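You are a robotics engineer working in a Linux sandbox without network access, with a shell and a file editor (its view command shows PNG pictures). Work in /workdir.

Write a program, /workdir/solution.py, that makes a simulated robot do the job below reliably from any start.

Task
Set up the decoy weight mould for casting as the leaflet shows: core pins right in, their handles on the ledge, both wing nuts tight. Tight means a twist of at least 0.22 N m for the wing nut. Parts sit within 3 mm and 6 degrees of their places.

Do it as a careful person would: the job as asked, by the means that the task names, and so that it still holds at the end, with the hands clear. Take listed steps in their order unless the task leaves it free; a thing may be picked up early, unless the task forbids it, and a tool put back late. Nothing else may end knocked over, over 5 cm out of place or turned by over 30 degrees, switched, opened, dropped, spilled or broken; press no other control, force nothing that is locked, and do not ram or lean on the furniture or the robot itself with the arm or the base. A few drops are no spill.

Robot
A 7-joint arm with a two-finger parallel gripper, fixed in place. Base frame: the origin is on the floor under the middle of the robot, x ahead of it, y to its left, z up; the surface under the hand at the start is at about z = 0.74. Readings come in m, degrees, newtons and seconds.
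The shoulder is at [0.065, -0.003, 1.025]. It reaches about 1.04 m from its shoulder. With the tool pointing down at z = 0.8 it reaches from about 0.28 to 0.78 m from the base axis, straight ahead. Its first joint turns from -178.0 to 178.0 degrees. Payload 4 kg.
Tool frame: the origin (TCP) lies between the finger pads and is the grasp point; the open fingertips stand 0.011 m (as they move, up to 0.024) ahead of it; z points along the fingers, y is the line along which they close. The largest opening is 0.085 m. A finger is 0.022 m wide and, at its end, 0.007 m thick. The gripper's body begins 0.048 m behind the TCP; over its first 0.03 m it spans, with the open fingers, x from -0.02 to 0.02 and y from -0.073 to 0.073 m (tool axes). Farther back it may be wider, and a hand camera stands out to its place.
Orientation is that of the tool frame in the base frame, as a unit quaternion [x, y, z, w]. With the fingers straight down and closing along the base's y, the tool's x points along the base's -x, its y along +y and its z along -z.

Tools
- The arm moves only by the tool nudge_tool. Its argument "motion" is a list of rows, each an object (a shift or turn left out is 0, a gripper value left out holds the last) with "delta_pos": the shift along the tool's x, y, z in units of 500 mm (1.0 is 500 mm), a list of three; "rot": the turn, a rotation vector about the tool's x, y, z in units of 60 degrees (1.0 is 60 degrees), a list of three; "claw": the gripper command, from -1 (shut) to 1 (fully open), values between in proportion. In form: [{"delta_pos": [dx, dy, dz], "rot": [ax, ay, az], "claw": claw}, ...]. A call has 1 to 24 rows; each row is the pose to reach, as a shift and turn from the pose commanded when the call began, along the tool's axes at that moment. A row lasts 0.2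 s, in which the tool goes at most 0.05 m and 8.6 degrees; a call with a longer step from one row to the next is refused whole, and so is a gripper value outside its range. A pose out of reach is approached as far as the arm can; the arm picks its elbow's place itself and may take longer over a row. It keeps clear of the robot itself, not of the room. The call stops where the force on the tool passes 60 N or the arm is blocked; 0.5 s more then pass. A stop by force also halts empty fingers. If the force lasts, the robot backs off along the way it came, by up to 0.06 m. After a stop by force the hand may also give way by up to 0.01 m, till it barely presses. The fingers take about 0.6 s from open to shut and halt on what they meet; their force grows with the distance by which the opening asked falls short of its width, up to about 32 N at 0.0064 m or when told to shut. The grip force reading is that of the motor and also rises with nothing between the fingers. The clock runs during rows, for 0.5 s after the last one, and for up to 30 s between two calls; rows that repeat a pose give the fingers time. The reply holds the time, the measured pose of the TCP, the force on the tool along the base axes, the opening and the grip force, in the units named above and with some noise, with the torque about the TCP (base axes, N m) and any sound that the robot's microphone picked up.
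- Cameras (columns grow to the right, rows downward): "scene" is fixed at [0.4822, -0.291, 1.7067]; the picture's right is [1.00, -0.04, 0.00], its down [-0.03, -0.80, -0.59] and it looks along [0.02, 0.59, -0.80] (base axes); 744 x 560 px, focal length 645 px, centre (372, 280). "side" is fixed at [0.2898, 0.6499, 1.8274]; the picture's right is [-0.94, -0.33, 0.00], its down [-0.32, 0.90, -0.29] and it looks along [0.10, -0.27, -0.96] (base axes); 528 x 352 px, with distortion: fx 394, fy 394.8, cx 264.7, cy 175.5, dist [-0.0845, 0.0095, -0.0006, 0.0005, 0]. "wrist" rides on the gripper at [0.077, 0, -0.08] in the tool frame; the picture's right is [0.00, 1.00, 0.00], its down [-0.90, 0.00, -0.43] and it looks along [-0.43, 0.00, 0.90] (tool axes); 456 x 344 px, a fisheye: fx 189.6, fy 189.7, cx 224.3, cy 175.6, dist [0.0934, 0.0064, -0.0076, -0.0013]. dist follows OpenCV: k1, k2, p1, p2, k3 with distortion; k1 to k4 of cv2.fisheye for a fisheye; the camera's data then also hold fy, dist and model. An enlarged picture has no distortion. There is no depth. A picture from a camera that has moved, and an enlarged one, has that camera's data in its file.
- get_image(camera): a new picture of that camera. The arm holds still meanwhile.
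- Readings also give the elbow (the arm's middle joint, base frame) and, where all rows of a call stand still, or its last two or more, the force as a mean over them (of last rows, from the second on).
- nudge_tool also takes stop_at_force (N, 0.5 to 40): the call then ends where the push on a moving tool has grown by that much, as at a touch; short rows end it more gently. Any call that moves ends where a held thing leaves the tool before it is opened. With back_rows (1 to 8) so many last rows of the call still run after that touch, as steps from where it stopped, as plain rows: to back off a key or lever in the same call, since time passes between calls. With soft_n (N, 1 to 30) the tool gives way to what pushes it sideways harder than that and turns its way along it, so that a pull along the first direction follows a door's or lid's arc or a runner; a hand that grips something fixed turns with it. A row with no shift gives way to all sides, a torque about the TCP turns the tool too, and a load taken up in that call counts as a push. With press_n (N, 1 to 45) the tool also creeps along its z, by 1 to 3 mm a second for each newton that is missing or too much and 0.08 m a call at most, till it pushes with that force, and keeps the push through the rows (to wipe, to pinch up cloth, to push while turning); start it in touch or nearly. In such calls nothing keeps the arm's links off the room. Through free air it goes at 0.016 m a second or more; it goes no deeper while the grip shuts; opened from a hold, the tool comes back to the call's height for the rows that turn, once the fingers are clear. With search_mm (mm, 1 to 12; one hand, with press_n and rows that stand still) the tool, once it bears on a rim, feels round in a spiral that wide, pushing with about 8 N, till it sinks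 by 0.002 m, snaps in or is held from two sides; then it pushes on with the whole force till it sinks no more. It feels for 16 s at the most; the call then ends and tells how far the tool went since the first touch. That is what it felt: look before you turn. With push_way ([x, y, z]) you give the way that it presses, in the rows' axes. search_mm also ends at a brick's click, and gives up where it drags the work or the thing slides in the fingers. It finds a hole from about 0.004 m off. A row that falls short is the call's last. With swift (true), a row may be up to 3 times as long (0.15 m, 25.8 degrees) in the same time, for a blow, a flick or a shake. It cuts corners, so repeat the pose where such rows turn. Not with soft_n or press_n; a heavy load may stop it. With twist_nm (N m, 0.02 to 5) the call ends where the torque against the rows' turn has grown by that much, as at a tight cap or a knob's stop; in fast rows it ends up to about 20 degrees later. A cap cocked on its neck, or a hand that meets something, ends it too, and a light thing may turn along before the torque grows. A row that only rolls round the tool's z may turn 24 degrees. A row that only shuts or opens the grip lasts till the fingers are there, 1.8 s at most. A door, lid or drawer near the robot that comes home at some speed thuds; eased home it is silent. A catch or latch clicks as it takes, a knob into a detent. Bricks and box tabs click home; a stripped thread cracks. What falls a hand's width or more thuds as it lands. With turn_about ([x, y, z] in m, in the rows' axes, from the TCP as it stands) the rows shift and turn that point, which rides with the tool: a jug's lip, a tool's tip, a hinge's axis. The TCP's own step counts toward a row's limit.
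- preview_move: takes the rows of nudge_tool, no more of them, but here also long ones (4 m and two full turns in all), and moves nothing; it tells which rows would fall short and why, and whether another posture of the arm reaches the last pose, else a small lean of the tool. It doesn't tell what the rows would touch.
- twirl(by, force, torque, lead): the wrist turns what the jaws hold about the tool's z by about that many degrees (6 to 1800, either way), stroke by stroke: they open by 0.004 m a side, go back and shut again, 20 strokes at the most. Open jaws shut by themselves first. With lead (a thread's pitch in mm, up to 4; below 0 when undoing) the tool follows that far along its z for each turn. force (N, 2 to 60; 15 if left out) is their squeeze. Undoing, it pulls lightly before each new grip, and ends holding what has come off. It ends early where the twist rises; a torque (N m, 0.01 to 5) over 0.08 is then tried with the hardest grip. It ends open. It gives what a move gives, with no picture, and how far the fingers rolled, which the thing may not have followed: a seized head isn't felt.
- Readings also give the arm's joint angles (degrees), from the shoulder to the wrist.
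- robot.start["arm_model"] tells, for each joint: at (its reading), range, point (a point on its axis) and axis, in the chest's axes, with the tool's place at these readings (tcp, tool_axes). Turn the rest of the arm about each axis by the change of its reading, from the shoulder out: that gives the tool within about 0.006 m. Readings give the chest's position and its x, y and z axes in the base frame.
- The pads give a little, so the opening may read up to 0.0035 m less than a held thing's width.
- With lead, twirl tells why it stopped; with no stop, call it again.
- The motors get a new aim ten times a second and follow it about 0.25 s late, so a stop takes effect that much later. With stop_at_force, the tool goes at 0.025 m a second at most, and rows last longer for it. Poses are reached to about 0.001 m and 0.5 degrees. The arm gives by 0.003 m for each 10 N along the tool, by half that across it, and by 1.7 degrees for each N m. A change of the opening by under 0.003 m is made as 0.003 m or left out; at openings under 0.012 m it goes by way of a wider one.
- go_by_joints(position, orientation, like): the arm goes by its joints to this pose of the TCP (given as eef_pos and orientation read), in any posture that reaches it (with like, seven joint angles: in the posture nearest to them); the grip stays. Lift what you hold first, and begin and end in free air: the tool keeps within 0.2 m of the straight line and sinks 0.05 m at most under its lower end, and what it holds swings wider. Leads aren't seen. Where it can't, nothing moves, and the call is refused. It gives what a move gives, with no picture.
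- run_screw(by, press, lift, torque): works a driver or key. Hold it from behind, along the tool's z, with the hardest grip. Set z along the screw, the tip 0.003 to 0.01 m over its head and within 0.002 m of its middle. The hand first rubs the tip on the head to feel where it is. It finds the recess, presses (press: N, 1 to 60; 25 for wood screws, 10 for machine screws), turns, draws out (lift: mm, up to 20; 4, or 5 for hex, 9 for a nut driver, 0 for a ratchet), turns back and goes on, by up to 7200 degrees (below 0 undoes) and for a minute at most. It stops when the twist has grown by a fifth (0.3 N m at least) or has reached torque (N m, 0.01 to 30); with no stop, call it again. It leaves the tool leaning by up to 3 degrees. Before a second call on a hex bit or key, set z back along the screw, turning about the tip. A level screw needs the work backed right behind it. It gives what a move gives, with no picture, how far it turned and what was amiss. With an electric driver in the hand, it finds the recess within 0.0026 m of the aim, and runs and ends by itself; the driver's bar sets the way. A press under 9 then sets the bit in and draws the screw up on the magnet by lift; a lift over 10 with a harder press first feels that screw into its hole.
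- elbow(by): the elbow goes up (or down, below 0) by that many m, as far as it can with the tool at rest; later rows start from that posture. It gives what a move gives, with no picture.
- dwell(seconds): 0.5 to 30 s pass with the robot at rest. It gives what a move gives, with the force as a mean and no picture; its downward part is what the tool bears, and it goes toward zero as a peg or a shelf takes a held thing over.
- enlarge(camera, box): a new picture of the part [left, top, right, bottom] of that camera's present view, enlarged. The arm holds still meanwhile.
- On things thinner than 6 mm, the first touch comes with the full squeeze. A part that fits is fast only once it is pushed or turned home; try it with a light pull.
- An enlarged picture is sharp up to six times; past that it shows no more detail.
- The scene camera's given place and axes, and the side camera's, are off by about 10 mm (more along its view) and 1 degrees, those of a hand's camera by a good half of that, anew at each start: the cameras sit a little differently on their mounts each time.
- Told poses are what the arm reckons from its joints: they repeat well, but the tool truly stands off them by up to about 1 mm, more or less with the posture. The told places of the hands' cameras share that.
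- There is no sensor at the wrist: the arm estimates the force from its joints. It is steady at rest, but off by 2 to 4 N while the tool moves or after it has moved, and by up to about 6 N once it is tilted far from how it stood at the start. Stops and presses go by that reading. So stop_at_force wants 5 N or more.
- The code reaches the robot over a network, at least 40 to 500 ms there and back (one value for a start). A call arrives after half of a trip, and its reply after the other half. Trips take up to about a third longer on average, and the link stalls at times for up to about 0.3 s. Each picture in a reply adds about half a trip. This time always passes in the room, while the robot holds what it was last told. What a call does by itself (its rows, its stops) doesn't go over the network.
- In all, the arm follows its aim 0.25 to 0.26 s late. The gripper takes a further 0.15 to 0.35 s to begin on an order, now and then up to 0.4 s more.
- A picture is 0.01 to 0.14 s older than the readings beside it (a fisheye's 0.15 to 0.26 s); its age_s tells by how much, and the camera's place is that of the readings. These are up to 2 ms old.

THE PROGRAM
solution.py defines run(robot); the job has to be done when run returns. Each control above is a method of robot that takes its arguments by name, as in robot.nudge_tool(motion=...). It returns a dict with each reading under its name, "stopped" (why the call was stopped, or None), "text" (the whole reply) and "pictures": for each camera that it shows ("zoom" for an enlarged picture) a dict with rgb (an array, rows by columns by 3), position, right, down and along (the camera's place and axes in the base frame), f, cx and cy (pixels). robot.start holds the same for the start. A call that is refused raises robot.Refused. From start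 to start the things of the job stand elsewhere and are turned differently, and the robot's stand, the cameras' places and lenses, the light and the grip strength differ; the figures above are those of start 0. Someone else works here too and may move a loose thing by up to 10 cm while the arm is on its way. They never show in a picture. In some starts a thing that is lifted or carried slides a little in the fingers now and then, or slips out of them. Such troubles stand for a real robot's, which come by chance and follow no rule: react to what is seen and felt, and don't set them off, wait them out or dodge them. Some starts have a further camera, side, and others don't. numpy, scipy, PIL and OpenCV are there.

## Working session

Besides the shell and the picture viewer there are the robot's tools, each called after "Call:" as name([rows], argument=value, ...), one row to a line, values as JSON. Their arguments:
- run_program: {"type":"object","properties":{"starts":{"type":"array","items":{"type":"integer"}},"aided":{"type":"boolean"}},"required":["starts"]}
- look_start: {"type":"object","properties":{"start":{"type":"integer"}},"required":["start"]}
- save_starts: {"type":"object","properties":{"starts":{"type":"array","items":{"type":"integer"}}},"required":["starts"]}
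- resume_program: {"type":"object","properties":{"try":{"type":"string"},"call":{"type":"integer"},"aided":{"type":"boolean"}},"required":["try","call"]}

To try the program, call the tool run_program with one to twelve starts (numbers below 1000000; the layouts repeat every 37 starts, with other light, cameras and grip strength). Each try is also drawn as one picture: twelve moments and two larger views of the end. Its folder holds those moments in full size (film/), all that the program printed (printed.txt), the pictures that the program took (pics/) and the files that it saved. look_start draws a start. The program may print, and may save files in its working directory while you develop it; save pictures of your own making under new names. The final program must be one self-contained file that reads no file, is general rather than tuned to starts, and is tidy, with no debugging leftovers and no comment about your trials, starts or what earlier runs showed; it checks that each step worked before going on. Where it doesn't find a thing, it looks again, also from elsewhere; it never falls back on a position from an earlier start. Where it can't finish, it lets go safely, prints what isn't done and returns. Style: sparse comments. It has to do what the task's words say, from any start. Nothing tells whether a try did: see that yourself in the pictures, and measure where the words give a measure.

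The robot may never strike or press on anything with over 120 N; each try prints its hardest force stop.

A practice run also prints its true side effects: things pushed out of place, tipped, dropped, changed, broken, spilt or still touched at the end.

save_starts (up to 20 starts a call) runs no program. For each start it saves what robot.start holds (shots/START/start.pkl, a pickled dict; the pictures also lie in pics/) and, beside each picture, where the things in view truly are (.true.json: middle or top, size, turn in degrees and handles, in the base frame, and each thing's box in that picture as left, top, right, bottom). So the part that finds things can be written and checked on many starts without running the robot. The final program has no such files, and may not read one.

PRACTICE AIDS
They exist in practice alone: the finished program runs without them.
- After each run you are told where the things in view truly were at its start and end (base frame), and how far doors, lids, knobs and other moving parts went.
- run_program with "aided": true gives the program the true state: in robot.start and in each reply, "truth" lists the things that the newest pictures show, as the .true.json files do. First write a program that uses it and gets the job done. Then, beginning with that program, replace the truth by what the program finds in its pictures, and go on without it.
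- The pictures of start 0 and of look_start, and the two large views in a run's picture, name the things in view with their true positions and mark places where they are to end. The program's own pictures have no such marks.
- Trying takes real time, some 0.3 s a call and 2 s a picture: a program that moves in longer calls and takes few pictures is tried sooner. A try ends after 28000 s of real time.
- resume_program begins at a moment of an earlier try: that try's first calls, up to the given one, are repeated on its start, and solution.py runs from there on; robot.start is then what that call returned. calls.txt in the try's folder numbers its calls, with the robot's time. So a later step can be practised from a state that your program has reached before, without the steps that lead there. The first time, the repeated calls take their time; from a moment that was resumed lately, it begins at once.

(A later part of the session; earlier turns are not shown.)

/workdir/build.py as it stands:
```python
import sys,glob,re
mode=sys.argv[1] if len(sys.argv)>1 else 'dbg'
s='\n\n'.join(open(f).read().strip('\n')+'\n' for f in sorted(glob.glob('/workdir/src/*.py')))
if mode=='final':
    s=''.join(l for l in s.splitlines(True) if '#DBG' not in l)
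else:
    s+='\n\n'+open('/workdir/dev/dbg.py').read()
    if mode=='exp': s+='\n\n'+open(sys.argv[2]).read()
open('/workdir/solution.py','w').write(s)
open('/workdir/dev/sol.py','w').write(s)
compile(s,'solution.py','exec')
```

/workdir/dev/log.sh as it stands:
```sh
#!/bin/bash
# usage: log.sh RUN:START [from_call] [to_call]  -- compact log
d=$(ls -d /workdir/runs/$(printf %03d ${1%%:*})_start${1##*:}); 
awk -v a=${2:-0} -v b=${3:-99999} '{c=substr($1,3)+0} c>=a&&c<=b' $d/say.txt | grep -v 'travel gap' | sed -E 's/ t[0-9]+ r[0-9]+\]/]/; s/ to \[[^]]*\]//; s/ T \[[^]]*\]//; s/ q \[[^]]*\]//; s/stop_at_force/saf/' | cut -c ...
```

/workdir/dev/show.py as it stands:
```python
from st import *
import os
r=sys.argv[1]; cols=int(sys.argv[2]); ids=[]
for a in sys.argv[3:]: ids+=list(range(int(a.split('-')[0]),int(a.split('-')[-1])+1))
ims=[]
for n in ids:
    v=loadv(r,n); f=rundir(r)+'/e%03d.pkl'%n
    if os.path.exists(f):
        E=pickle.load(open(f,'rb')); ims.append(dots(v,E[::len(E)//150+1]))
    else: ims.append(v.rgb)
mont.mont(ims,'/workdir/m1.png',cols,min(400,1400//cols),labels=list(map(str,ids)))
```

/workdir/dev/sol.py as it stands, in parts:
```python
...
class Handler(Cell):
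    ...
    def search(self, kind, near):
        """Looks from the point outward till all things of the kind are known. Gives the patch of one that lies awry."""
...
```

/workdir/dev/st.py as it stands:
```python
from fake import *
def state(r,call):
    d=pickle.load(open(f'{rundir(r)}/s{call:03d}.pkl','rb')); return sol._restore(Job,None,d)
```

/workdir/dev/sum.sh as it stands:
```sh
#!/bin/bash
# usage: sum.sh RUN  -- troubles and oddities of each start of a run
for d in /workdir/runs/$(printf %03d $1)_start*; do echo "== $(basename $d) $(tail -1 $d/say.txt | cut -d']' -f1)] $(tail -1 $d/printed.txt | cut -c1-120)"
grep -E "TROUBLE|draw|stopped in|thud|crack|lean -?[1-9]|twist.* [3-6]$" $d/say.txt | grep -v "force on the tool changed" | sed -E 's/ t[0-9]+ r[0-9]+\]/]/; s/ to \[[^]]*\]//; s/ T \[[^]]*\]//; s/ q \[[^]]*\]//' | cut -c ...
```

```bash
cd /workdir; W=170 dev/log.sh 48:305 | grep -E "confirm|push|stopped"; python3 build.py; ls -d runs/*_start* | sed 's/.*start//' | sort -un | awk '{printf "%s(%d) ", $1, $1%37}'
```

```text
[c181] confirm 64 core pin 0 [0.13,-20.33,0.03] 0.8308 0 [0.9,-20.3,0.4] 
[c183] confirm 65 core pin 0 [0.11,-20.16,0.07] 0.7027 0 [0.6,-20.5,0.4] 
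[c185] push home 66 [0.2,-20.9,-0.1] 0.7209
[c193] confirm 67 core pin 0 [0.34,-0.66,0.11] 0.7255 0.3 [0.6,-1.,-0.3] 
[c196] confirm 69 core pin 0 [0.51,-10.47,-0.08] 0.7394 1.2 [1.2,-10.7,-0.1] 
[c198] confirm 70 core pin 0 [0.53,-9.24,0.16] 0.7838 1.2 [1.3,-9.5,0.1] 
[c200] push home 71 [0.7,-9.1,0.3] 0.7442
[c208] confirm 72 core pin 0 [0.95,0.07,-0.13] 0.7059 0 [0.8,0.3,0.9] 
[c211] confirm 74 core pin 0 [3.62,-23.67,0.07] 0.8545 4.6 [4.2,-23.9,-0.8] 
[c213] confirm 75 core pin 0 [3.63,-23.45,0.28] 0.7568 4.7 [4.,-23.5,-0.5] 
[c215] push home 76 [3.6,-23.2,0.2] 0.7269
[c217] rows 6 {'saf': 8} err [0.5,0.3,6.9] [0.,-0.1,0.1] F [0.,-2.5,2.2] w 0.0208 stopped in row 6: the force on the tool changed by as much as was asked 
[c219] confirm 77 core pin 0 [3.820e+00,-2.759e+01,1.000e-02] 0.8333 4.7 [4.4,-27.4,-0.1] 
[c221] confirm 78 core pin 0 [3.49,-23.34,0.03] 0.7973 4.8 [4.1,-23.5,0.3] 
[c224] confirm 80 core pin 0 [-1.2,-0.05,0.09] 0.7846 0.9 [-0.8,0.2,0.] 
[c225] confirm 81 core pin 0 [1.07,0.77,-0.] 0.7897 0.1 [0.5,1.1,0.7] 
[c226] confirm 82 core pin 0 [3.49,-23.48,0.04] 0.8504 4.7 [4.,-23.2,0.3] 
[c228] confirm 83 core pin 0 [3.5,-23.34,0.05] 0.7014 4.7 [4.1,-23.4,0.3] 
[c230] push home 84 [3.5,-23.3,0.] 0.7068
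[c232] rows 6 {'saf': 8} err [0.4,0.5,6.3] [-0.,0.1,0.1] F [-0.5,-2.3,2.2] w 0.0208 stopped in row 6: the force on the tool changed by as much as was asked 
[c234] confirm 85 core pin 0 [3.78,-28.71,-0.12] 0.8929 4.6 [4.4,-28.8,0.2] 
[c236] confirm 86 core pin 0 [4.5,-23.18,-0.29] 0.7825 4.8 [4.3,-23.1,1.1] 
[c239] confirm 88 core pin 0 [-0.65,-0.11,0.13] 0.7846 0.9 [-0.6,0.1,0.1] 
[c240] confirm 89 core pin 0 [0.98,-0.3,-0.] 0.7696 0.1 [0.7,0.3,1.2] 
[c241] confirm 90 core pin 0 [3.49,-24.27,0.] 0.7818 4.7 [4.1,-23.8,0.6] 
[c243] confirm 91 core pin 0 [3.41,-23.3,-0.1] 0.7027 4.8 [4.1,-23.3,0.5] 
[c245] push home 92 [4.4,-23.3,-0.1] 0.6628
[c247] rows 7 {'saf': 8} err [-0.3,0.3,5.5] [0.1,0.2,-0.1] F [0.7,-1.1,3.7] w 0.0211 stopped in row 7: the force on the tool changed by as much as was asked 
[c249] confirm 93 core pin 0 [2.89,-17.7,-0.14] 0.7672 4.7 [3.6,-17.4,0.6] 
[c251] confirm 94 core pin 0 [3.4,-23.3,-0.12] 0.8108 4.7 [4.2,-23.4,0.4] 
0(0) 1(1) 2(2) 3(3) 5(5) 8(8) 9(9) 13(13) 17(17) 18(18) 37(0) 41(4) 46(9) 54(17) 80(6) 81(7) 84(10) 85(11) 86(12) 88(14) 113(2) 116(5) 119(8) 126(15) 127(16) 130(19) 148(0) 149(1) 151(3) 156(8) 161(13) 166(18) 193(8) 194(9) 198(13) 200(15) 222(0) 225(3) 227(5) 228(6) 229(7) 230(8) 231(9) 232(10) 235(13) 240(18) 272(13) 298(2) 301(5) 302(6) 304(8) 305(9) 307(11) 308(12) 309(13) 311(15) 313(17) 333(0) 334(1) 336(3) 337(4) 340(7) 342(9) 346(13) 348(15) 349(16) 
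```

Call:
run_program(starts=[379,375,378,383,380,382,384,389])

```text
start 379: the program ran to its end; ended at 1014 s after 508 calls; force stops 0; side effects: none; picture: runs/049_start379/film.png
truly, at the start (base frame, m): guide pin middle [0.509, 0.533, 0.76], turned -60.0 degrees; guide pin middle [0.559, 0.446, 0.76], turned -60.0 degrees; core pin middle [0.252, 0.419, 0.748], turned -160.0 degrees; pouring cup middle [0.453, 0.207, 0.755], turned 112.0 degrees; core pin middle [0.354, 0.394, 0.748], turned -73.0 degrees; pouring cup middle [0.306, 0.568, 0.755], turned 30.0 degrees; core pin middle [0.413, 0.364, 0.748], turned -41.0 degrees; pouring cup middle [0.78, 0.292, 0.755], turned -141.0 degrees; core pin middle [0.455, 0.287, 0.748], turned -28.0 degrees; pouring cup middle [0.582, 0.19, 0.755], turned 79.0 degrees; mould top middle [0.97, 0.034, 0.751], turned -171.0 degrees; brass collar middle [0.829, 0.313, 0.744], turned -13.0 degrees; brass collar middle [0.616, 0.063, 0.744], turned -103.0 degrees; wing nut middle [0.704, -0.011, 0.75], turned 144.0 degrees; wing nut middle [0.714, 0.047, 0.75], turned -32.0 degrees; pin block middle [0.553, 0.5, 0.746], turned -60.0 degrees
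truly, at the end (base frame, m): guide pin middle [0.718, 0.223, 0.766], turned -90.0 degrees; core pin middle [0.7, 0.237, 0.766], turned -45.0 degrees; pouring cup middle [0.69, 0.272, 0.794], turned 51.0 degrees; core pin middle [0.677, 0.259, 0.766], turned -46.0 degrees; pouring cup middle [0.712, 0.249, 0.794], turned -51.0 degrees; core pin middle [0.655, 0.282, 0.766], turned -46.0 degrees; pouring cup middle [0.644, 0.317, 0.794], turned -141.0 degrees; core pin middle [0.632, 0.305, 0.766], turned -46.0 degrees; pouring cup middle [0.667, 0.294, 0.794], turned 37.0 degrees; mould top middle [0.678, 0.283, 0.777], turned 135.0 degrees; brass collar middle [0.614, 0.348, 0.792], turned 11.0 degrees; brass collar middle [0.744, 0.218, 0.792], turned -89.0 degrees; wing nut middle [0.744, 0.218, 0.806], turned -84.0 degrees; wing nut middle [0.614, 0.348, 0.806], turned 115.0 degrees; pin block middle [0.553, 0.5, 0.746], turned -60.0 degrees; decoy weight mould leaflet middle [0.933, 0.434, 0.873], turned -43.0 degrees
The mould is set up.

start 375: the program ran to its end; ended at 951 s after 523 calls; force stops 0; side effects: none; picture: runs/049_start375/film.png
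truly, at the start (base frame, m): guide pin middle [0.315, 0.512, 0.76], turned -45.0 degrees; guide pin middle [0.373, 0.381, 0.756], turned -4.0 degrees; core pin middle [0.18, 0.447, 0.748], turned 144.0 degrees; pouring cup middle [0.138, 0.538, 0.755], turned -96.0 degrees; core pin middle [0.177, 0.377, 0.748], turned -44.0 degrees; pouring cup middle [0.616, 0.351, 0.755], turned -166.0 degrees; core pin middle [0.253, 0.328, 0.748], turned -42.0 degrees; pouring cup middle [0.33, 0.653, 0.755], turned 22.0 degrees; core pin middle [0.36, 0.167, 0.748], turned -126.0 degrees; pouring cup middle [0.316, 0.433, 0.755], turned -72.0 degrees; mould top middle [0.723, 0.036, 0.751], turned 152.0 degrees; brass collar middle [0.557, 0.088, 0.744], turned 22.0 degrees; brass collar middle [0.513, 0.143, 0.744], turned 16.0 degrees; wing nut middle [0.477, 0.025, 0.75], turned -122.0 degrees; wing nut middle [0.686, -0.085, 0.75], turned 174.0 degrees
truly, at the end (base frame, m): guide pin middle [0.577, 0.224, 0.766], turned -75.0 degrees; core pin middle [0.559, 0.237, 0.766], turned -45.0 degrees; pouring cup middle [0.57, 0.249, 0.794], turned 160.0 degrees; core pin middle [0.536, 0.26, 0.766], turned -45.0 degrees; pouring cup middle [0.502, 0.317, 0.794], turned -165.0 degrees; core pin middle [0.513, 0.283, 0.766], turned -45.0 degrees; pouring cup middle [0.548, 0.272, 0.794], turned -143.0 degrees; core pin middle [0.49, 0.305, 0.766], turned -45.0 degrees; pouring cup middle [0.525, 0.294, 0.794], turned -161.0 degrees; mould top middle [0.536, 0.283, 0.777], turned 135.0 degrees; brass collar middle [0.602, 0.217, 0.792], turned 22.0 degrees; brass collar middle [0.472, 0.348, 0.792], turned 66.0 degrees; wing nut middle [0.472, 0.348, 0.806], turned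 -60.0 degrees; wing nut middle [0.602, 0.218, 0.806], turned -67.0 degrees; decoy weight mould leaflet middle [0.679, 0.483, 0.873], turned -44.0 degrees; pin block middle [0.367, 0.491, 0.746], turned -45.0 degrees
The mould is set up.

start 378: the program ran to its end; ended at 1079 s after 539 calls; force stops 0; side effects: none; picture: runs/049_start378/film.png
truly, at the start (base frame, m): guide pin middle [0.369, 0.521, 0.76], turned -65.0 degrees; guide pin middle [0.662, 0.328, 0.756], turned -177.0 degrees; core pin middle [0.279, 0.412, 0.748], turned 97.0 degrees; pouring cup middle [0.506, 0.168, 0.755], turned -47.0 degrees; core pin middle [0.32, 0.339, 0.748], turned -56.0 degrees; pouring cup middle [0.511, 0.437, 0.751], turned -63.0 degrees; core pin middle [0.352, 0.298, 0.748], turned -42.0 degrees; pouring cup middle [0.417, 0.205, 0.755], turned 119.0 degrees; core pin middle [0.392, 0.266, 0.748], turned -42.0 degrees; pouring cup middle [0.621, 0.438, 0.755], turned -161.0 degrees; mould top middle [0.964, 0.046, 0.751], turned -91.0 degrees; brass collar middle [0.764, 0.066, 0.744], turned 146.0 degrees; brass collar middle [0.761, 0.293, 0.744], turned 22.0 degrees; wing nut middle [0.742, 0.014, 0.75], turned -120.0 degrees; wing nut middle [0.751, -0.136, 0.75], turned -52.0 degrees
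truly, at the end (base frame, m): guide pin middle [0.683, 0.189, 0.766], turned -109.0 degrees; core pin middle [0.666, 0.202, 0.766], turned -44.0 degrees; pouring cup middle [0.61, 0.282, 0.794], turned -37.0 degrees; core pin middle [0.643, 0.225, 0.766], turned -46.0 degrees; pouring cup middle [0.677, 0.215, 0.794], turned -107.0 degrees; core pin middle [0.619, 0.247, 0.766], turned -46.0 degrees; pouring cup middle [0.655, 0.237, 0.794], turned 59.0 degrees; core pin middle [0.597, 0.27, 0.766], turned -46.0 degrees; pouring cup middle [0.632, 0.26, 0.794], turned 125.0 degrees; mould top middle [0.644, 0.248, 0.777], turned 135.0 degrees; brass collar middle [0.709, 0.183, 0.792], turned 159.0 degrees; brass collar middle [0.579, 0.312, 0.792], turned 22.0 degrees; wing nut middle [0.578, 0.313, 0.806], turned -70.0 degrees; wing nut middle [0.708, 0.183, 0.806], turned 58.0 degrees; decoy weight mould leaflet middle [0.855, 0.451, 0.873], turned -49.0 degrees; pin block middle [0.41, 0.485, 0.746], turned -65.0 degrees
The mould is set up.

start 383: the program ran to its end; ended at 1058 s after 596 calls; force stops 0; side effects: none; picture: runs/049_start383/film.png
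truly, at the start (base frame, m): guide pin middle [0.38, 0.537, 0.76], turned -34.0 degrees; guide pin middle [0.463, 0.481, 0.76], turned -34.0 degrees; core pin middle [0.276, 0.511, 0.748], turned 63.0 degrees; pouring cup middle [0.577, 0.464, 0.755], turned 18.0 degrees; core pin middle [0.3, 0.405, 0.748], turned -20.0 degrees; pouring cup middle [0.536, 0.576, 0.755], turned 179.0 degrees; core pin middle [0.364, 0.383, 0.748], turned -38.0 degrees; pouring cup middle [0.526, 0.23, 0.755], turned -47.0 degrees; core pin middle [0.421, 0.263, 0.748], turned -13.0 degrees; pouring cup middle [0.489, 0.301, 0.755], turned -42.0 degrees; mould top middle [0.954, 0.085, 0.751], turned -56.0 degrees; brass collar middle [0.74, 0.164, 0.744], turned 66.0 degrees; brass collar middle [0.628, 0.158, 0.744], turned 174.0 degrees; wing nut middle [0.587, 0.129, 0.75], turned 156.0 degrees; wing nut middle [0.727, 0.054, 0.75], turned -89.0 degrees
truly, at the end (base frame, m): guide pin middle [0.683, 0.259, 0.766], turned -64.0 degrees; guide pin middle [0.604, 0.378, 0.766], turned -49.0 degrees; core pin middle [0.665, 0.272, 0.766], turned -45.0 degrees; pouring cup middle [0.609, 0.352, 0.794], turned 18.0 degrees; core pin middle [0.642, 0.295, 0.766], turned -46.0 degrees; pouring cup middle [0.677, 0.284, 0.794], turned 103.0 degrees; core pin middle [0.62, 0.318, 0.766], turned -46.0 degrees; pouring cup middle [0.632, 0.329, 0.794], turned -106.0 degrees; core pin middle [0.597, 0.34, 0.766], turned -46.0 degrees; pouring cup middle [0.655, 0.307, 0.794], turned -99.0 degrees; mould top middle [0.643, 0.318, 0.777], turned -45.0 degrees; brass collar middle [0.709, 0.253, 0.792], turned 65.0 degrees; brass collar middle [0.578, 0.383, 0.792], turned -170.0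 degrees; wing nut middle [0.578, 0.383, 0.806], turned -46.0 degrees; wing nut middle [0.709, 0.253, 0.806], turned -66.0 degrees; decoy weight mould leaflet middle [0.834, 0.481, 0.873], turned -26.0 degrees
The mould is set up.

start 380: the program ran to its end; ended at 912 s after 483 calls; force stops 0; side effects: none; picture: runs/049_start380/film.png
truly, at the start (base frame, m): guide pin middle [0.296, 0.603, 0.76], turned -44.0 degrees; guide pin middle [0.368, 0.533, 0.76], turned -44.0 degrees; core pin middle [0.144, 0.543, 0.748], turned 41.0 degrees; pouring cup middle [0.236, 0.583, 0.755], turned -142.0 degrees; core pin middle [0.217, 0.44, 0.748], turned 131.0 degrees; pouring cup middle [0.533, 0.491, 0.755], turned 151.0 degrees; core pin middle [0.3, 0.447, 0.748], turned -45.0 degrees; pouring cup middle [0.3, 0.387, 0.755], turned 136.0 degrees; core pin middle [0.441, 0.257, 0.748], turned -60.0 degrees; pouring cup middle [0.308, 0.334, 0.755], turned 52.0 degrees; mould top middle [0.756, 0.151, 0.751], turned 31.0 degrees; brass collar middle [0.735, -0.064, 0.744], turned -166.0 degrees; brass collar middle [0.34, 0.247, 0.744], turned -152.0 degrees; wing nut middle [0.498, 0.204, 0.75], turned -86.0 degrees; wing nut middle [0.569, 0.1, 0.75], turned 6.0 degrees
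truly, at the end (base frame, m): guide pin middle [0.577, 0.294, 0.766], turned -89.0 degrees; core pin middle [0.559, 0.308, 0.766], turned -45.0 degrees; pouring cup middle [0.571, 0.32, 0.794], turned 128.0 degrees; core pin middle [0.536, 0.331, 0.766], turned -45.0 degrees; pouring cup middle [0.503, 0.388, 0.794], turned 144.0 degrees; core pin middle [0.514, 0.353, 0.766], turned -45.0 degrees; pouring cup middle [0.548, 0.343, 0.794], turned 37.0 degrees; core pin middle [0.491, 0.376, 0.766], turned -45.0 degrees; pouring cup middle [0.526, 0.365, 0.794], turned -38.0 degrees; mould top middle [0.537, 0.354, 0.777], turned -45.0 degrees; brass collar middle [0.602, 0.289, 0.792], turned -136.0 degrees; brass collar middle [0.473, 0.418, 0.792], turned -153.0 degrees; wing nut middle [0.472, 0.419, 0.806], turned -62.0 degrees; wing nut middle [0.602, 0.289, 0.806], turned 109.0 degrees; decoy weight mould leaflet middle [0.755, 0.526, 0.873], turned -56.0 degrees; pin block middle [0.347, 0.584, 0.746], turned -44.0 degrees
The mould is set up.

start 382: the program ran to its end; ended at 956 s after 471 calls; force stops 0; side effects: none; picture: runs/049_start382/film.png
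truly, at the start (base frame, m): guide pin middle [0.338, 0.621, 0.76], turned -45.0 degrees; guide pin middle [0.389, 0.446, 0.756], turned 109.0 degrees; core pin middle [0.191, 0.646, 0.748], turned 81.0 degrees; pouring cup middle [0.489, 0.638, 0.755], turned -7.0 degrees; core pin middle [0.243, 0.558, 0.748], turned -33.0 degrees; pouring cup middle [0.261, 0.696, 0.755], turned -37.0 degrees; core pin middle [0.287, 0.466, 0.748], turned -39.0 degrees; pouring cup middle [0.421, 0.702, 0.755], turned 93.0 degrees; core pin middle [0.377, 0.357, 0.748], turned -11.0 degrees; pouring cup middle [0.706, 0.254, 0.755], turned -111.0 degrees; mould top middle [0.844, 0.092, 0.751], turned 26.0 degrees; brass collar middle [0.801, 0.294, 0.744], turned -172.0 degrees; brass collar middle [0.531, 0.12, 0.744], turned -110.0 degrees; wing nut middle [0.484, 0.247, 0.75], turned -85.0 degrees; wing nut middle [0.694, 0.094, 0.75], turned -120.0 degrees
truly, at the end (base frame, m): guide pin middle [0.612, 0.33, 0.766], turned -75.0 degrees; guide pin middle [0.533, 0.449, 0.766], turned 80.0 degrees; core pin middle [0.594, 0.343, 0.766], turned -45.0 degrees; pouring cup middle [0.538, 0.424, 0.794], turned -52.0 degrees; core pin middle [0.571, 0.366, 0.766], turned -45.0 degrees; pouring cup middle [0.607, 0.356, 0.794], turned -142.0 degrees; core pin middle [0.549, 0.389, 0.766], turned -45.0 degrees; pouring cup middle [0.584, 0.378, 0.794], turned 2.0 degrees; core pin middle [0.526, 0.411, 0.766], turned -45.0 degrees; pouring cup middle [0.561, 0.402, 0.794], turned -150.0 degrees; mould top middle [0.572, 0.39, 0.777], turned -45.0 degrees; brass collar middle [0.508, 0.455, 0.792], turned -142.0 degrees; brass collar middle [0.638, 0.324, 0.792], turned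 -95.0 degrees; wing nut middle [0.508, 0.454, 0.806], turned -54.0 degrees; wing nut middle [0.638, 0.324, 0.806], turned -70.0 degrees; decoy weight mould leaflet middle [0.768, 0.618, 0.873], turned -51.0 degrees
The mould is set up.

start 384: the program ran to its end; ended at 923 s after 504 calls; force stops 0; side effects: none; picture: runs/049_start384/film.png
truly, at the start (base frame, m): guide pin middle [0.253, 0.623, 0.756], turned 88.0 degrees; guide pin middle [0.384, 0.45, 0.76], turned -43.0 degrees; core pin middle [0.18, 0.624, 0.748], turned -15.0 degrees; pouring cup middle [0.246, 0.471, 0.755], turned -70.0 degrees; core pin middle [0.189, 0.414, 0.748], turned 95.0 degrees; pouring cup middle [0.357, 0.261, 0.755], turned -115.0 degrees; core pin middle [0.242, 0.353, 0.748], turned -49.0 degrees; pouring cup middle [0.441, 0.682, 0.755], turned 60.0 degrees; core pin middle [0.297, 0.297, 0.748], turned -41.0 degrees; pouring cup middle [0.482, 0.416, 0.755], turned -94.0 degrees; mould top middle [0.849, 0.109, 0.751], turned 115.0 degrees; brass collar middle [0.633, 0.15, 0.744], turned 64.0 degrees; brass collar middle [0.739, 0.245, 0.744], turned -18.0 degrees; wing nut middle [0.607, 0.093, 0.75], turned -101.0 degrees; wing nut middle [0.704, 0.06, 0.75], turned 178.0 degrees; pin block middle [0.363, 0.5, 0.746], turned -43.0 degrees
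truly, at the end (base frame, m): guide pin middle [0.577, 0.223, 0.766], turned 43.0 degrees; core pin middle [0.559, 0.237, 0.766], turned -45.0 degrees; pouring cup middle [0.549, 0.272, 0.794], turned -175.0 degrees; core pin middle [0.537, 0.26, 0.766], turned -46.0 degrees; pouring cup middle [0.527, 0.295, 0.794], turned 171.0 degrees; core pin middle [0.514, 0.282, 0.766], turned -46.0 degrees; pouring cup middle [0.572, 0.249, 0.794], turned -31.0 degrees; core pin middle [0.491, 0.305, 0.766], turned -46.0 degrees; pouring cup middle [0.504, 0.317, 0.794], turned -141.0 degrees; mould top middle [0.538, 0.283, 0.777], turned 135.0 degrees; brass collar middle [0.473, 0.349, 0.792], turned 109.0 degrees; brass collar middle [0.603, 0.218, 0.792], turned -18.0 degrees; wing nut middle [0.472, 0.348, 0.806], turned -54.0 degrees; wing nut middle [0.602, 0.218, 0.806], turned -82.0 degrees; decoy weight mould leaflet middle [0.788, 0.437, 0.873], turned -47.0 degrees; pin block middle [0.363, 0.5, 0.746], turned -43.0 degrees
The mould is set up.

start 389: the program ran to its end; ended at 1117 s after 563 calls; force stops 0; side effects: none; picture: runs/049_start389/film.png
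truly, at the start (base frame, m): guide pin middle [0.335, 0.569, 0.76], turned -52.0 degrees; guide pin middle [0.396, 0.49, 0.76], turned -52.0 degrees; core pin middle [0.19, 0.439, 0.748], turned -31.0 degrees; pouring cup middle [0.242, 0.507, 0.755], turned -48.0 degrees; core pin middle [0.191, 0.379, 0.748], turned -46.0 degrees; pouring cup middle [0.151, 0.491, 0.755], turned -145.0 degrees; core pin middle [0.284, 0.441, 0.748], turned -21.0 degrees; pouring cup middle [0.201, 0.608, 0.755], turned -6.0 degrees; core pin middle [0.397, 0.189, 0.748], turned -4.0 degrees; pouring cup middle [0.269, 0.281, 0.755], turned 167.0 degrees; mould top middle [0.893, 0.102, 0.751], turned 35.0 degrees; brass collar middle [0.559, 0.388, 0.744], turned -68.0 degrees; brass collar middle [0.763, 0.116, 0.744], turned -144.0 degrees; wing nut middle [0.499, 0.067, 0.75], turned 37.0 degrees; wing nut middle [0.691, -0.11, 0.75], turned -156.0 degrees; pin block middle [0.383, 0.543, 0.746], turned -52.0 degrees
truly, at the end (base frame, m): guide pin middle [0.577, 0.224, 0.766], turned -83.0 degrees; core pin middle [0.559, 0.236, 0.766], turned -45.0 degrees; pouring cup middle [0.572, 0.249, 0.794], turned -143.0 degrees; core pin middle [0.535, 0.259, 0.766], turned -46.0 degrees; pouring cup middle [0.526, 0.295, 0.794], turned 111.0 degrees; core pin middle [0.514, 0.283, 0.766], turned -46.0 degrees; pouring cup middle [0.549, 0.272, 0.794], turned -105.0 degrees; core pin middle [0.491, 0.305, 0.766], turned -46.0 degrees; pouring cup middle [0.503, 0.317, 0.794], turned 127.0 degrees; mould top middle [0.537, 0.283, 0.777], turned -45.0 degrees; brass collar middle [0.473, 0.348, 0.792], turned -68.0 degrees; brass collar middle [0.603, 0.218, 0.792], turned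 -145.0 degrees; wing nut middle [0.472, 0.348, 0.806], turned 124.0 degrees; wing nut middle [0.602, 0.218, 0.806], turned -79.0 degrees; decoy weight mould leaflet middle [0.678, 0.535, 0.873], turned -39.0 degrees; pin block middle [0.383, 0.543, 0.746], turned -52.0 degrees
The mould is set up.
```

```bash
cd /workdir; N=10 W=130 dev/sum.sh 49 | grep -vE "plan |twist"; echo; grep -h "push home" runs/049_*/say.txt | head; for d in runs/049_*; do grep -h "confirm .* core pin" $d/say.txt; done | python3 -c "
import sys,re,numpy as np
r=[]
for l in sys.stdin:
    m=re.search(r'core pin 0 \[([^]]*)\] ([\d.]+) ([\d.]+)',l)
    v=[float(x) for x in m.group(1).split(',')]; r.append(v+[np.linalg.norm(v),float(m.group(2)),float(m.group(3))])
r=np.array(r); print(len(r)); print(np.round(np.percentile(r,[0,2,10,50,90,98,100],axis=0),2))
"
```

```text
== 049_start375 [c523 t951 r859] The mould is set up.
[c178] rows 24  err [4.4,-78.5,-0.6] [0.1,-0.3,-15.6] F [-1.4,0.1,0.] w 0 stopped in row 15: the held thing left the tool 
[c180] TROUBLE a brass collar slipped out of the fingers
== 049_start378 [c539 t1079 r947] The mould is set up.
[c156] draw 1.615 21 (0.026, 0) wing nut
[c170] draw 1.615 21 (0.026, 0) brass collar
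[c184] draw 0.5074 23 (0.026, 0) None
[c194] draw 0.3358 13 (0.026, 0) None
== 049_start379 [c508 t1014 r907] The mould is set up.
[c126] rows 24  err [-16.4,4.9,-1.1] [-0.3,0.4,-1.4] F [1.9,-2.9,0.4] w 0 stopped in row 23: the held thing left the tool 
[c128] TROUBLE a core pin slipped out of the fingers
[c181] draw 0.6078 23 (-0.075, 0) None
== 049_start380 [c483 t912 r870] The mould is set up.
[c467] rows 4 {'press_n': 8, 'search_mm': 3, 'push_way': [0.0038670588435452445, -0.001028813791709242, 0.9999919936669904]} err [
== 049_start382 [c471 t956 r823] The mould is set up.
== 049_start383 [c596 t1058 r992] The mould is set up.
[c154] draw 0.8104 15 (0.026, 0) None
[c159] draw 0.8098 15 (0.026, 0) None
[c163] draw 0.8089 15 (0.026, 0) None
[c167] draw 0.81 15 (0.026, 0) None
[c171] draw 0.8098 15 (0.026, 0) None
[c175] draw 0.8096 15 (0.026, 0) None
[c179] draw 0.8097 15 (0.026, 0) None
[c183] draw 0.8098 15 (0.026, 0) None
[c185] TROUBLE a mould top could not be taken
[c195] draw 0.8101 15 (0.026, 0) None
== 049_start384 [c504 t923 r848] The mould is set up.
[c165] draw 0.4476 9 (0.026, 0) None
[c175] draw 0.2505 9 (-0.075, 0) None
== 049_start389 [c563 t1117 r1018] The mould is set up.
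[c189] draw 0.3194 17 (-0.075, 0) None
[c360] rows 24  err [26.5,-91.2,0.6] [0.,-0.3,-22.1] F [0.3,-0.2,1.] w 0 stopped in row 15: the held thing left the tool 
[c362] TROUBLE a wing nut slipped out of the fingers

186
[[-1.4  -1.52 -0.31  0.02  0.55  0.  ]
 [-1.26 -1.34 -0.17  0.08  0.63  0.  ]
 [-0.97 -0.88 -0.06  0.24  0.66  0.1 ]
 [-0.13 -0.06  0.04  0.68  0.73  0.5 ]
 [ 0.47  0.57  0.16  1.28  0.82  1.2 ]
 [ 0.74  0.82  0.25  1.64  0.85  1.3 ]
 [ 0.96  0.91  0.34  1.77  0.89  1.4 ]]
```

```bash
cd /workdir && W=200 dev/log.sh 49:383 152 168; echo ...; W=200 dev/log.sh 49:383 185 204
```

```text
[c152] sight 55 [-0.1,0.11,0.22,0.04,0.1,0.13] 0.3973
[c152] confirm 55 core pin 0 [0.41,0.46,0.07] 0.6556 0 [0.3,0.5,0.3] 
[c153] rows 11  err [-0.6,-0.4,-0.7] [0.1,0.1,-0.] F [-0.46,-1.24,-0.35] w 0.0853  
[c154] scan 56 [('mould top', 0, [1.0, 0.72], [0.953, 0.086, 0.751])]
[c154] draw 0.8104 15 (0.026, 0) None
[c155] elbow [10.4,65.4,18.7,37.4,-20.6,55.1,7.9]
[c156] rows 8  err [-0.1,0.2,-0.3] [0.1,0.2,-0.3] F [-1.7,-1.81,-0.16] w 0.0803  
[c157] standoff 57 mould top snap [0.41,-1.03,0.] 0.1478 both [-0.2,-0.07,0.5,0.,0.,0.3] 0.5015 
[c158] rows 8  err [0.1,-0.9,-0.4] [0.1,-0.3,0.4] F [-0.14,-0.11,0.28] w 0.0853  
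[c159] scan 58 [('mould top', 0, [1.0, 0.69], [0.953, 0.085, 0.751])]
[c159] draw 0.8098 15 (0.026, 0) None
[c160] rows 8  err [-0.3,-0.2,-0.] [-0.2,0.3,-0.2] F [-1.32,-1.5,-0.25] w 0.0803  
[c161] standoff 59 mould top snap [0.64,0.51,0.] 0.1674 both [0.31,0.01,-0.82,0.,0.,0.19] 0.4947 
[c162] rows 8  err [0.2,-0.4,-0.2] [0.1,-0.3,0.4] F [-0.37,-0.94,-0.56] w 0.0853  
[c163] scan 60 [('mould top', 0, [1.0, 0.76], [0.953, 0.085, 0.751])]
[c163] draw 0.8089 15 (0.026, 0) None
[c164] rows 8  err [-0.9,-0.3,-1.1] [0.1,0.3,-0.1] F [-1.83,-1.97,0.2] w 0.0803  
[c165] standoff 61 mould top snap [0.39,0.37,0.] 0.1208 both [0.12,0.04,-0.33,0.,0.,-0.1] 0.4965 
[c166] rows 8  err [0.5,-0.3,-0.1] [0.,0.1,-0.1] F [-0.62,-1.99,-0.34] w 0.0853  
[c167] scan 62 [('mould top', 0, [1.0, 0.65], [0.952, 0.084, 0.751])]
[c167] draw 0.81 15 (0.026, 0) None
[c168] rows 8  err [0.1,0.5,-0.7] [-0.2,-0.2,0.1] F [-1.82,-1.14,-0.33] w 0.0803  
...
[c185] standoff 71 mould top snap [1.24,0.19,0.] 0.191 both [0.27,0.09,-0.9,0.,0.,0.21] 0.4805 
[c185] TROUBLE a mould top could not be taken
[c186] rows 14  err [-0.2,-0.2,0.6] [-0.3,0.1,-0.2] F [0.58,-0.05,-0.7] w 0.0853  
[c188] sight 73 [0.07,0.16,-0.63,-0.01,-0.16,0.52] 0.5252
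[c188] confirm 73 guide pin 0 [-0.33,-0.19,0.03] 0.6786 0 [-0.3,-0.,-0.6] 
[c189] sight 74 [0.05,0.13,0.29,0.16,0.07,-0.2] 0.343
[c189] confirm 74 guide pin 0 [-0.17,0.21,0.01] 0.6727 0 [-0.2,0.4,0.3] 
[c190] sight 75 [-0.13,0.01,-0.64,0.2,-0.25,0.54] 0.4102
[c190] confirm 75 core pin 0 [-0.9,0.52,0.09] 0.7111 1.2 [-1.,0.4,-0.5] 
[c191] sight 76 [0.08,-0.07,0.47,-0.03,-0.07,-0.26] 0.2475
[c191] confirm 76 core pin 0 [-0.94,0.42,0.02] 0.6778 1.2 [-0.8,0.4,0.5] 
[c192] sight 77 [0.34,0.22,0.45,-0.13,0.15,0.05] 0.3133
[c192] confirm 77 core pin 0 [-0.97,-0.47,0.02] 0.775 1.3 [-0.9,-0.1,0.5] 
[c193] sight 78 [0.08,-0.01,0.49,-0.,0.11,0.23] 0.3466
[c193] confirm 78 core pin 0 [0.39,0.42,0.11] 0.7222 0 [0.5,0.5,0.6] 
[c194] rows 11  err [0.7,1.1,-0.8] [0.3,-0.1,0.2] F [-0.32,-0.82,-0.58] w 0.0853  
[c195] scan 79 [('mould top', 0, [1.0, 0.7], [0.953, 0.084, 0.751])]
[c195] draw 0.8101 15 (0.026, 0) None
[c196] rows 8  err [-0.4,-0.,-0.3] [-0.1,0.3,0.2] F [-2.28,-1.22,-0.49] w 0.0803  
[c197] standoff 80 mould top snap [1.19,0.37,0.] 0.1238 both [0.4,0.02,-1.2,0.,0.,0.68] 0.459 
[c198] rows 8  err [-0.6,0.6,0.] [0.1,-0.1,0.] F [-0.41,-0.51,0.18] w 0.0853  
[c199] scan 81 [('mould top', 0, [1.0, 0.71], [0.953, 0.085, 0.751])]
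[c199] draw 0.8092 15 (0.026, 0) None
[c200] rows 8  err [0.2,-0.,-1.] [0.,-0.1,-0.1] F [-2.09,-1.62,-0.48] w 0.08  
[c201] standoff 82 mould top snap [-0.06,0.35,0.] 0.1599 both [0.06,0.04,-0.18,0.,0.,-0.02] 0.5023 
[c202] rows 8  err [0.5,0.,1.5] [0.1,-0.,0.2] F [-0.37,-1.,0.07] w 0.0853  
[c203] scan 83 [('mould top', 0, [1.0, 0.75], [0.953, 0.084, 0.751])]
[c203] draw 0.8091 15 (0.026, 0) None
[c204] rows 8  err [-0.7,-0.6,-1.8] [0.1,0.3,0.1] F [-2.24,-1.84,-0.17] w 0.08  
```

```bash
cd /workdir && W=160 dev/log.sh 49:383 204 232 | grep -E "standoff|draw|saf|TROUBLE"; python3 dev/show.py 49:383 2 56-57; grep -h "standoff" runs/04[09]_*/say.txt runs/038_*/say.txt | grep "mould top" | sed -E 's/.*\] ([0-9.]+) both.*\] ([0-9.]+) .*/\1 \2/' | sort -n | awk '{printf "%s/%s ", $1,$2}'
```

```text
[c205] standoff 84 mould top snap [-0.45,1.86,0.] 0.1517 both [0.23,0.1,-0.77,0.,0.,0.37] 0.4877 
[c207] draw 0.8105 15 (0.026, 0) None
[c209] standoff 86 mould top snap [0.99,0.2,0.] 0.1516 both [0.41,0.01,-1.08,0.,0.,-0.01] 0.4497 
[c211] draw 0.8092 15 (0.026, 0) None
[c213] standoff 88 mould top snap [-0.02,0.22,0.] 0.1535 both [0.04,0.02,-0.13,0.,0.,0.41] 0.499 
[c215] draw 0.8098 15 (0.026, 0) None
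[c217] standoff 90 mould top snap [0.74,0.34,0.] 0.1541 both [0.34,0.07,-1.07,0.,0.,-0.09] 0.494 
[c219] draw 0.8097 15 (0.026, 0) None
[c221] standoff 92 mould top snap [-0.03,0.11,0.] 0.1387 both [0.15,0.05,-0.53,0.,0.,0.32] 0.5353 
[c223] draw 0.8095 15 (0.026, 0) None
[c225] standoff 94 mould top snap [0.96,0.,0.] 0.1496 both [0.21,0.01,-0.58,0.,0.,-0.04] 0.4597 
[c225] TROUBLE a mould top could not be taken
0.03047/0.4367 0.1129/0.4906 0.1208/0.4965 0.1238/0.459 0.1387/0.5353 0.1478/0.5015 0.1494/0.465 0.1496/0.4597 0.15/0.4781 0.1506/0.4868 0.1516/0.4497 0.1517/0.4877 0.1535/0.499 0.1541/0.494 0.1599/0.5023 0.1674/0.4947 0.191/0.4805 0.3014/0.56 0.3464/0.5888 0.3918/0.6238 0.4742/0.6214 0.4956/0.738 0.5/0.6502 0.5092/0.6281 0.5169/0.679 0.5239/0.7045 0.5301/0.6771 0.539/0.709 0.5596/0.6393 0.5751/0.622 0.5949/0.6495 0.6218/0.6362 0.6235/0.7301 0.7172/0.732 0.7218/0.6895 0.73/0.7402 0.7322/0.7474 0.7456/0.7458 0.7555/0.7818 0.7573/0.7705 0.7621/0.7923 0.7702/0.8137 0.7992/0.7413 0.8/0.8054 0.8033/0.701 0.8129/0.7772 0.8145/0.8589 0.8159/0.8337 0.8174/0.7895 0.8228/0.8227 0.8243/0.7228 0.8266/0.8206 0.8312/0.8433 0.8427/0.7964 0.8455/0.8503 0.8481/0.8124 0.8481/0.868 0.8523/0.8289 0.8565/0.8557 0.8608/0.8515 0.865/0.8371 0.8669/0.8125 0.8723/0.8861 0.8734/0.8701 0.879/0.8427 0.8903/0.8165 
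```

View /workdir/m1.png

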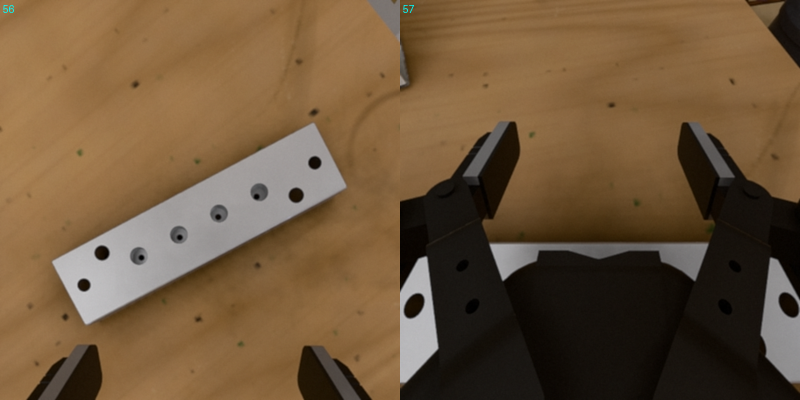

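```bash
cd /workdir && grep -n "def dbg_view" -A14 src/*.py dev/*.py build.py | cut -c1-220 | head -30; grep -n "fingers(" src/*.py | cut -c1-170; cat dev/show.py | head -20; ls runs/049_start383/s1[45]*.pkl runs/049_start383/s18*.pkl;  W=160 dev/log.sh 49:383 225 260 | grep -E "standoff|draw|saf|TROUBLE"
```

```text
dev/dbg.py:8:def dbg_view(v, tag='', **k):
dev/dbg.py-9-    _STATE['n'] += 1
dev/dbg.py-10-    v.n = _STATE['n']
dev/dbg.py-11-    ok, jpg = cv2.imencode('.png', v.rgb)
dev/dbg.py-12-    _pk.dump(dict(png=jpg, f=v.f, c=v.c, p0=v.p0, R0=v.R0, fix=v.fix, tag=tag, calls=_STATE['calls'], **k), open('v%03d.pkl' % v.n, 'wb'))
dev/dbg.py-13-def _err(cell, t):
dev/dbg.py-14-    T = [u for u in (cell.arm.robot.start.get('truth') or []) if u['name'] == t.name]
dev/dbg.py-15-    m = t.pose([0, .0275, .008]) if isinstance(t, Core) else t.middle()
dev/dbg.py-16-    if not T: return np.round(m, 3).tolist()
dev/dbg.py-17-    return np.round(min((m - u['centre'] for u in T), key=np.linalg.norm) * 1e3, 1).tolist()
dev/dbg.py-18-def _truth(cell, t):
dev/dbg.py-19-    """True pose of the nearest same-named thing, relative to the believed one."""
dev/dbg.py-20-    T = [u for u in (cell.arm.last.get('truth') or []) if u['name'] == t.name]
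dev/dbg.py-21-    m = t.pose([0, .0275, .008]) if isinstance(t, Core) else t.middle()
dev/dbg.py-22-    if not T: return ''
--
dev/sol.py:2041:def dbg_view(v, tag='', **k):
dev/sol.py-2042-    _STATE['n'] += 1
dev/sol.py-2043-    v.n = _STATE['n']
dev/sol.py-2044-    ok, jpg = cv2.imencode('.png', v.rgb)
dev/sol.py-2045-    _pk.dump(dict(png=jpg, f=v.f, c=v.c, p0=v.p0, R0=v.R0, fix=v.fix, tag=tag, calls=_STATE['calls'], **k), open('v%03d.pkl' % v.n, 'wb'))
dev/sol.py-2046-def _err(cell, t):
dev/sol.py-2047-    T = [u for u in (cell.arm.robot.start.get('truth') or []) if u['name'] == t.name]
dev/sol.py-2048-    m = t.pose([0, .0275, .008]) if isinstance(t, Core) else t.middle()
dev/sol.py-2049-    if not T: return np.round(m, 3).tolist()
dev/sol.py-2050-    return np.round(min((m - u['centre'] for u in T), key=np.linalg.norm) * 1e3, 1).tolist()
dev/sol.py-2051-def _truth(cell, t):
dev/sol.py-2052-    """True pose of the nearest same-named thing, relative to the believed one."""
dev/sol.py-2053-    T = [u for u in (cell.arm.last.get('truth') or []) if u['name'] == t.name]
dev/sol.py-2054-    m = t.pose([0, .0275, .008]) if isinstance(t, Core) else t.middle()
src/f_room.py:14:def fingers(tool, width):
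src/g_cell.py:244:        cover = fingers(view.tool, self.arm.width) + [s for thing in self.things if thing.done for s in thing.shape()]
src/g_cell.py:322:        mask &= ~view.covered([s for thing in known for s in thing.shape()] + fingers(view.tool, self.arm.width), 0.002)
src/h_hand.py:145:        cover = fingers(view.tool, self.arm.width) + self.solids(thing)
from st import *
import os
r=sys.argv[1]; cols=int(sys.argv[2]); ids=[]
for a in sys.argv[3:]: ids+=list(range(int(a.split('-')[0]),int(a.split('-')[-1])+1))
ims=[]
for n in ids:
    v=loadv(r,n); f=rundir(r)+'/e%03d.pkl'%n
    if os.path.exists(f):
        E=pickle.load(open(f,'rb')); ims.append(dots(v,E[::len(E)//150+1]))
    else: ims.append(v.rgb)
mont.mont(ims,'/workdir/m1.png',cols,min(400,1400//cols),labels=list(map(str,ids)))
runs/049_start383/s144.pkl
runs/049_start383/s185.pkl
[c225] standoff 94 mould top snap [0.96,0.,0.] 0.1496 both [0.21,0.01,-0.58,0.,0.,-0.04] 0.4597 
[c225] TROUBLE a mould top could not be taken
[c235] draw 3.146 13 (0.032, 0.08) None
[c237] standoff 103 mould top snap [-0.5,0.48,0.] 0.5751 both [-0.15,-0.06,0.5,0.,0.,-0.77] 0.622 
[c238] rows 9 {'saf': 8} err [0.2,0.2,-0.6] [-0.,0.1,0.] F [-1.6,-1.1,0.] w 0  
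[c240] rows 13 {'saf': 25} err [48.2,65.4,10.5] [1.9,-11.6,3.7] F [-1.1,-0.8,-1.] w 0 stopped in row 7: the force on the tool changed by as much as was asked 
[c245] draw 1.634 9 (-0.075, 0) None
[c247] standoff 105 mould top snap [-0.07,0.4,0.] 0.8033 both [0.08,0.18,-0.27,0.,0.,0.5] 0.701 
[c248] rows 9 {'saf': 8} err [0.1,-0.9,0.3] [0.1,0.1,-0.1] F [-1.4,0.3,0.7] w 0.0705  
[c250] rows 9 {'saf': 25} err [-0.3,-0.1,-1.1] [-0.2,0.1,-0.2] F [2.2,-0.3,-0.6] w 0.0519  
[c255] draw 0.6575 11 (0.026, 0) None
[c257] standoff 107 mould top snap [-0.15,-0.06,0.] 0.3464 both [-0.04,-0.01,0.37,0.,0.,-0.59] 0.5888 
[c258] rows 9 {'saf': 8} err [-0.1,0.7,-1.3] [0.,0.1,0.1] F [-1.2,-1.7,-0.2] w 0.08  
[c260] rows 11 {'saf': 25} err [50.2,32.5,10.7] [2.3,-11.4,24.6] F [-0.4,-1.3,-0.6] w 0.08 stopped in row 7: the force on the tool changed by as much as was ask
```

```bash
cd /workdir && grep -E "^\[c(23[5-9]|24[0-5]|25[5-9]|26[0-9]) " runs/049_start383/say.txt | grep -v "travel gap" | sed -E 's/ t[0-9]+ r[0-9]+\]/]/' | cut -c1-330; python3 dev/show.py 49:383 4 102-109; cat dev/st.py | head -30
```

```text
[c235] scan 102 [('mould top', 0, [1.0, 0.71], [0.954, 0.085, 0.751])]
[c235] draw 3.146 13 (0.032, 0.08) None
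[c236] rows 6  to [0.9525,0.1768,0.8211] err [-0.9,0.5,-0.2] [-0.,0.1,0.] F [-1.01,-1.83,-1.06] T [0.4,-0.13,-0.02] w 0 q [16,23,43,5]  
[c237] standoff 103 mould top snap [-0.5,0.48,0.] 0.5751 both [-0.15,-0.06,0.5,0.,0.,-0.77] 0.622 
[c238] rows 9 {'stop_at_force': 8} to [0.9524,0.1768,0.7716] err [0.2,0.2,-0.6] [-0.,0.1,0.] F [-1.6,-1.1,0.] T [0.27,-0.12,0.] w 0 q [15,23,39,5]  
[c239] rows 3  to [0.9524,0.1768,0.7716] err [0.2,0.1,-0.4] [-0.,0.1,0.] F [-1.65,-1.1,0.02] T [0.27,-0.12,-0.01] w 0 q [15,23,39,5]  
[c240] rows 13 {'stop_at_force': 25} to [0.857,0.0866,0.7721] err [48.2,65.4,10.5] [1.9,-11.6,3.7] F [-1.1,-0.8,-1.] T [0.32,-0.29,-0.14] w 0 q [14,33,44,6] stopped in row 7: the force on the tool changed by as much as was asked 
[c241] rows 3  to [0.9052,0.152,0.7826] err [-0.3,-0.2,-0.7] [-0.1,0.1,-0.] F [-0.95,-0.66,-0.78] T [0.15,-0.11,-0.15] w 0 q [14,33,44,6]  
[c242] rows 1  to [0.9055,0.1578,0.7822] err [-0.3,-0.3,-1.3] [0.,0.,0.] F [-0.7,-1.5,-0.4] T [0.4,0.02,-0.02] w 0 q [15,32,45,5]  
[c243] rows 3  to [0.9053,0.1575,0.831] err [-0.3,-0.6,-1.5] [0.,0.,0.] F [-1.4,-0.2,-0.1] T [0.17,-0.07,-0.31] w 0 q [15,30,50,5]  
[c244] rows 4  to [0.8813,0.0987,0.8637] err [0.2,0.6,0.7] [-0.1,-0.4,-0.1] F [-0.83,-0.96,-1.94] T [0.37,-0.15,-0.08] w 0.0853 q [14,50,39,9]  
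[c245] scan 104 [('mould top', 0, [1.0, 0.74], [0.939, 0.074, 0.751])]
[c245] draw 1.634 9 (-0.075, 0) None
[c255] scan 106 [('mould top', 0, [1.0, 0.79], [0.861, 0.084, 0.751])]
[c255] draw 0.6575 11 (0.026, 0) None
[c256] rows 8  to [0.895,0.1222,0.8119] err [0.2,-0.7,0.4] [-0.,-0.,-0.1] F [-0.82,-1.58,-0.65] T [0.36,0.01,-0.17] w 0.08 q [-6,22,60,58]  
[c257] standoff 107 mould top snap [-0.15,-0.06,0.] 0.3464 both [-0.04,-0.01,0.37,0.,0.,-0.59] 0.5888 
[c258] rows 9 {'stop_at_force': 8} to [0.895,0.1221,0.7622] err [-0.1,0.7,-1.3] [0.,0.1,0.1] F [-1.2,-1.7,-0.2] T [0.4,0.,-0.23] w 0.08 q [-7,23,56,60]  
[c259] rows 3  to [0.895,0.1221,0.7622] err [0.,0.3,-0.8] [0.,0.1,0.1] F [-1.27,-1.75,-0.29] T [0.38,-0.03,-0.19] w 0.08 q [-7,23,56,60]  
[c260] rows 11 {'stop_at_force': 25} to [0.8123,0.0406,0.7605] err [50.2,32.5,10.7] [2.3,-11.4,24.6] F [-0.4,-1.3,-0.6] T [0.33,0.03,-0.13] w 0.08 q [7,44,46,38] stopped in row 7: the force on the tool changed by as much as was asked 
[c261] rows 3  to [0.8625,0.073,0.7712] err [0.7,-0.2,0.3] [0.,0.,-0.1] F [-0.29,-0.7,-0.58] T [0.27,0.03,-0.26] w 0.08 q [7,44,46,38]  
[c262] rows 1  to [0.8684,0.0755,0.7727] err [0.6,0.7,0.] [-0.,0.1,0.] F [-0.5,-1.7,-0.6] T [0.37,-0.08,-0.08] w 0.08 q [7,41,47,37]  
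[c263] rows 3  to [0.869,0.0762,0.8227] err [0.7,0.4,0.2] [0.,-0.1,-0.] F [-0.7,-0.3,0.1] T [0.29,0.02,-0.17] w 0.08 q [8,39,52,35]  
[c264] rows 6  to [0.7853,0.0536,0.8767] err [-0.5,-0.1,0.4] [-0.3,0.,-0.3] F [0.65,-0.32,-0.5] T [0.14,0.31,-0.25] w 0.0847 q [18,29,82,4]  
[c265] scan 108 [('mould top', 0, [1.0, 0.76], [0.828, 0.058, 0.751]), ('brass collar', 0, [1.0, 0.61], [0.739, 0.164, 0.744]), ('wing nut', 0, [1.0, 0.65], [0.726, 0.054, 0.75])]
[c265] draw 0.5842 3 (0.026, 0) None
[c266] rows 6  to [0.8735,0.0794,0.8108] err [-0.6,0.5,0.3] [0.3,0.1,0.2] F [-0.29,-0.74,-0.66] T [0.29,0.05,-0.16] w 0.08 q [11,21,67,28]  
[c267] standoff 109 mould top snap [0.11,-0.04,0.] 0.5092 both [-0.04,-0.03,-0.23,0.,0.,-0.35] 0.6281 
[c268] rows 9 {'stop_at_force': 8} to [0.8734,0.0794,0.7606] err [0.4,0.1,-0.7] [0.3,0.1,0.2] F [-1.1,-0.5,0.7] T [0.31,-0.09,-0.29] w 0.08 q [10,23,61,29]  
[c269] rows 3  to [0.8734,0.0794,0.7606] err [0.4,-0.1,-0.4] [0.3,0.1,0.2] F [-1.1,-0.44,0.58] T [0.32,-0.06,-0.31] w 0.08 q [10,23,61,29]  
from fake import *
def state(r,call):
    d=pickle.load(open(f'{rundir(r)}/s{call:03d}.pkl','rb')); return sol._restore(Job,None,d)
```

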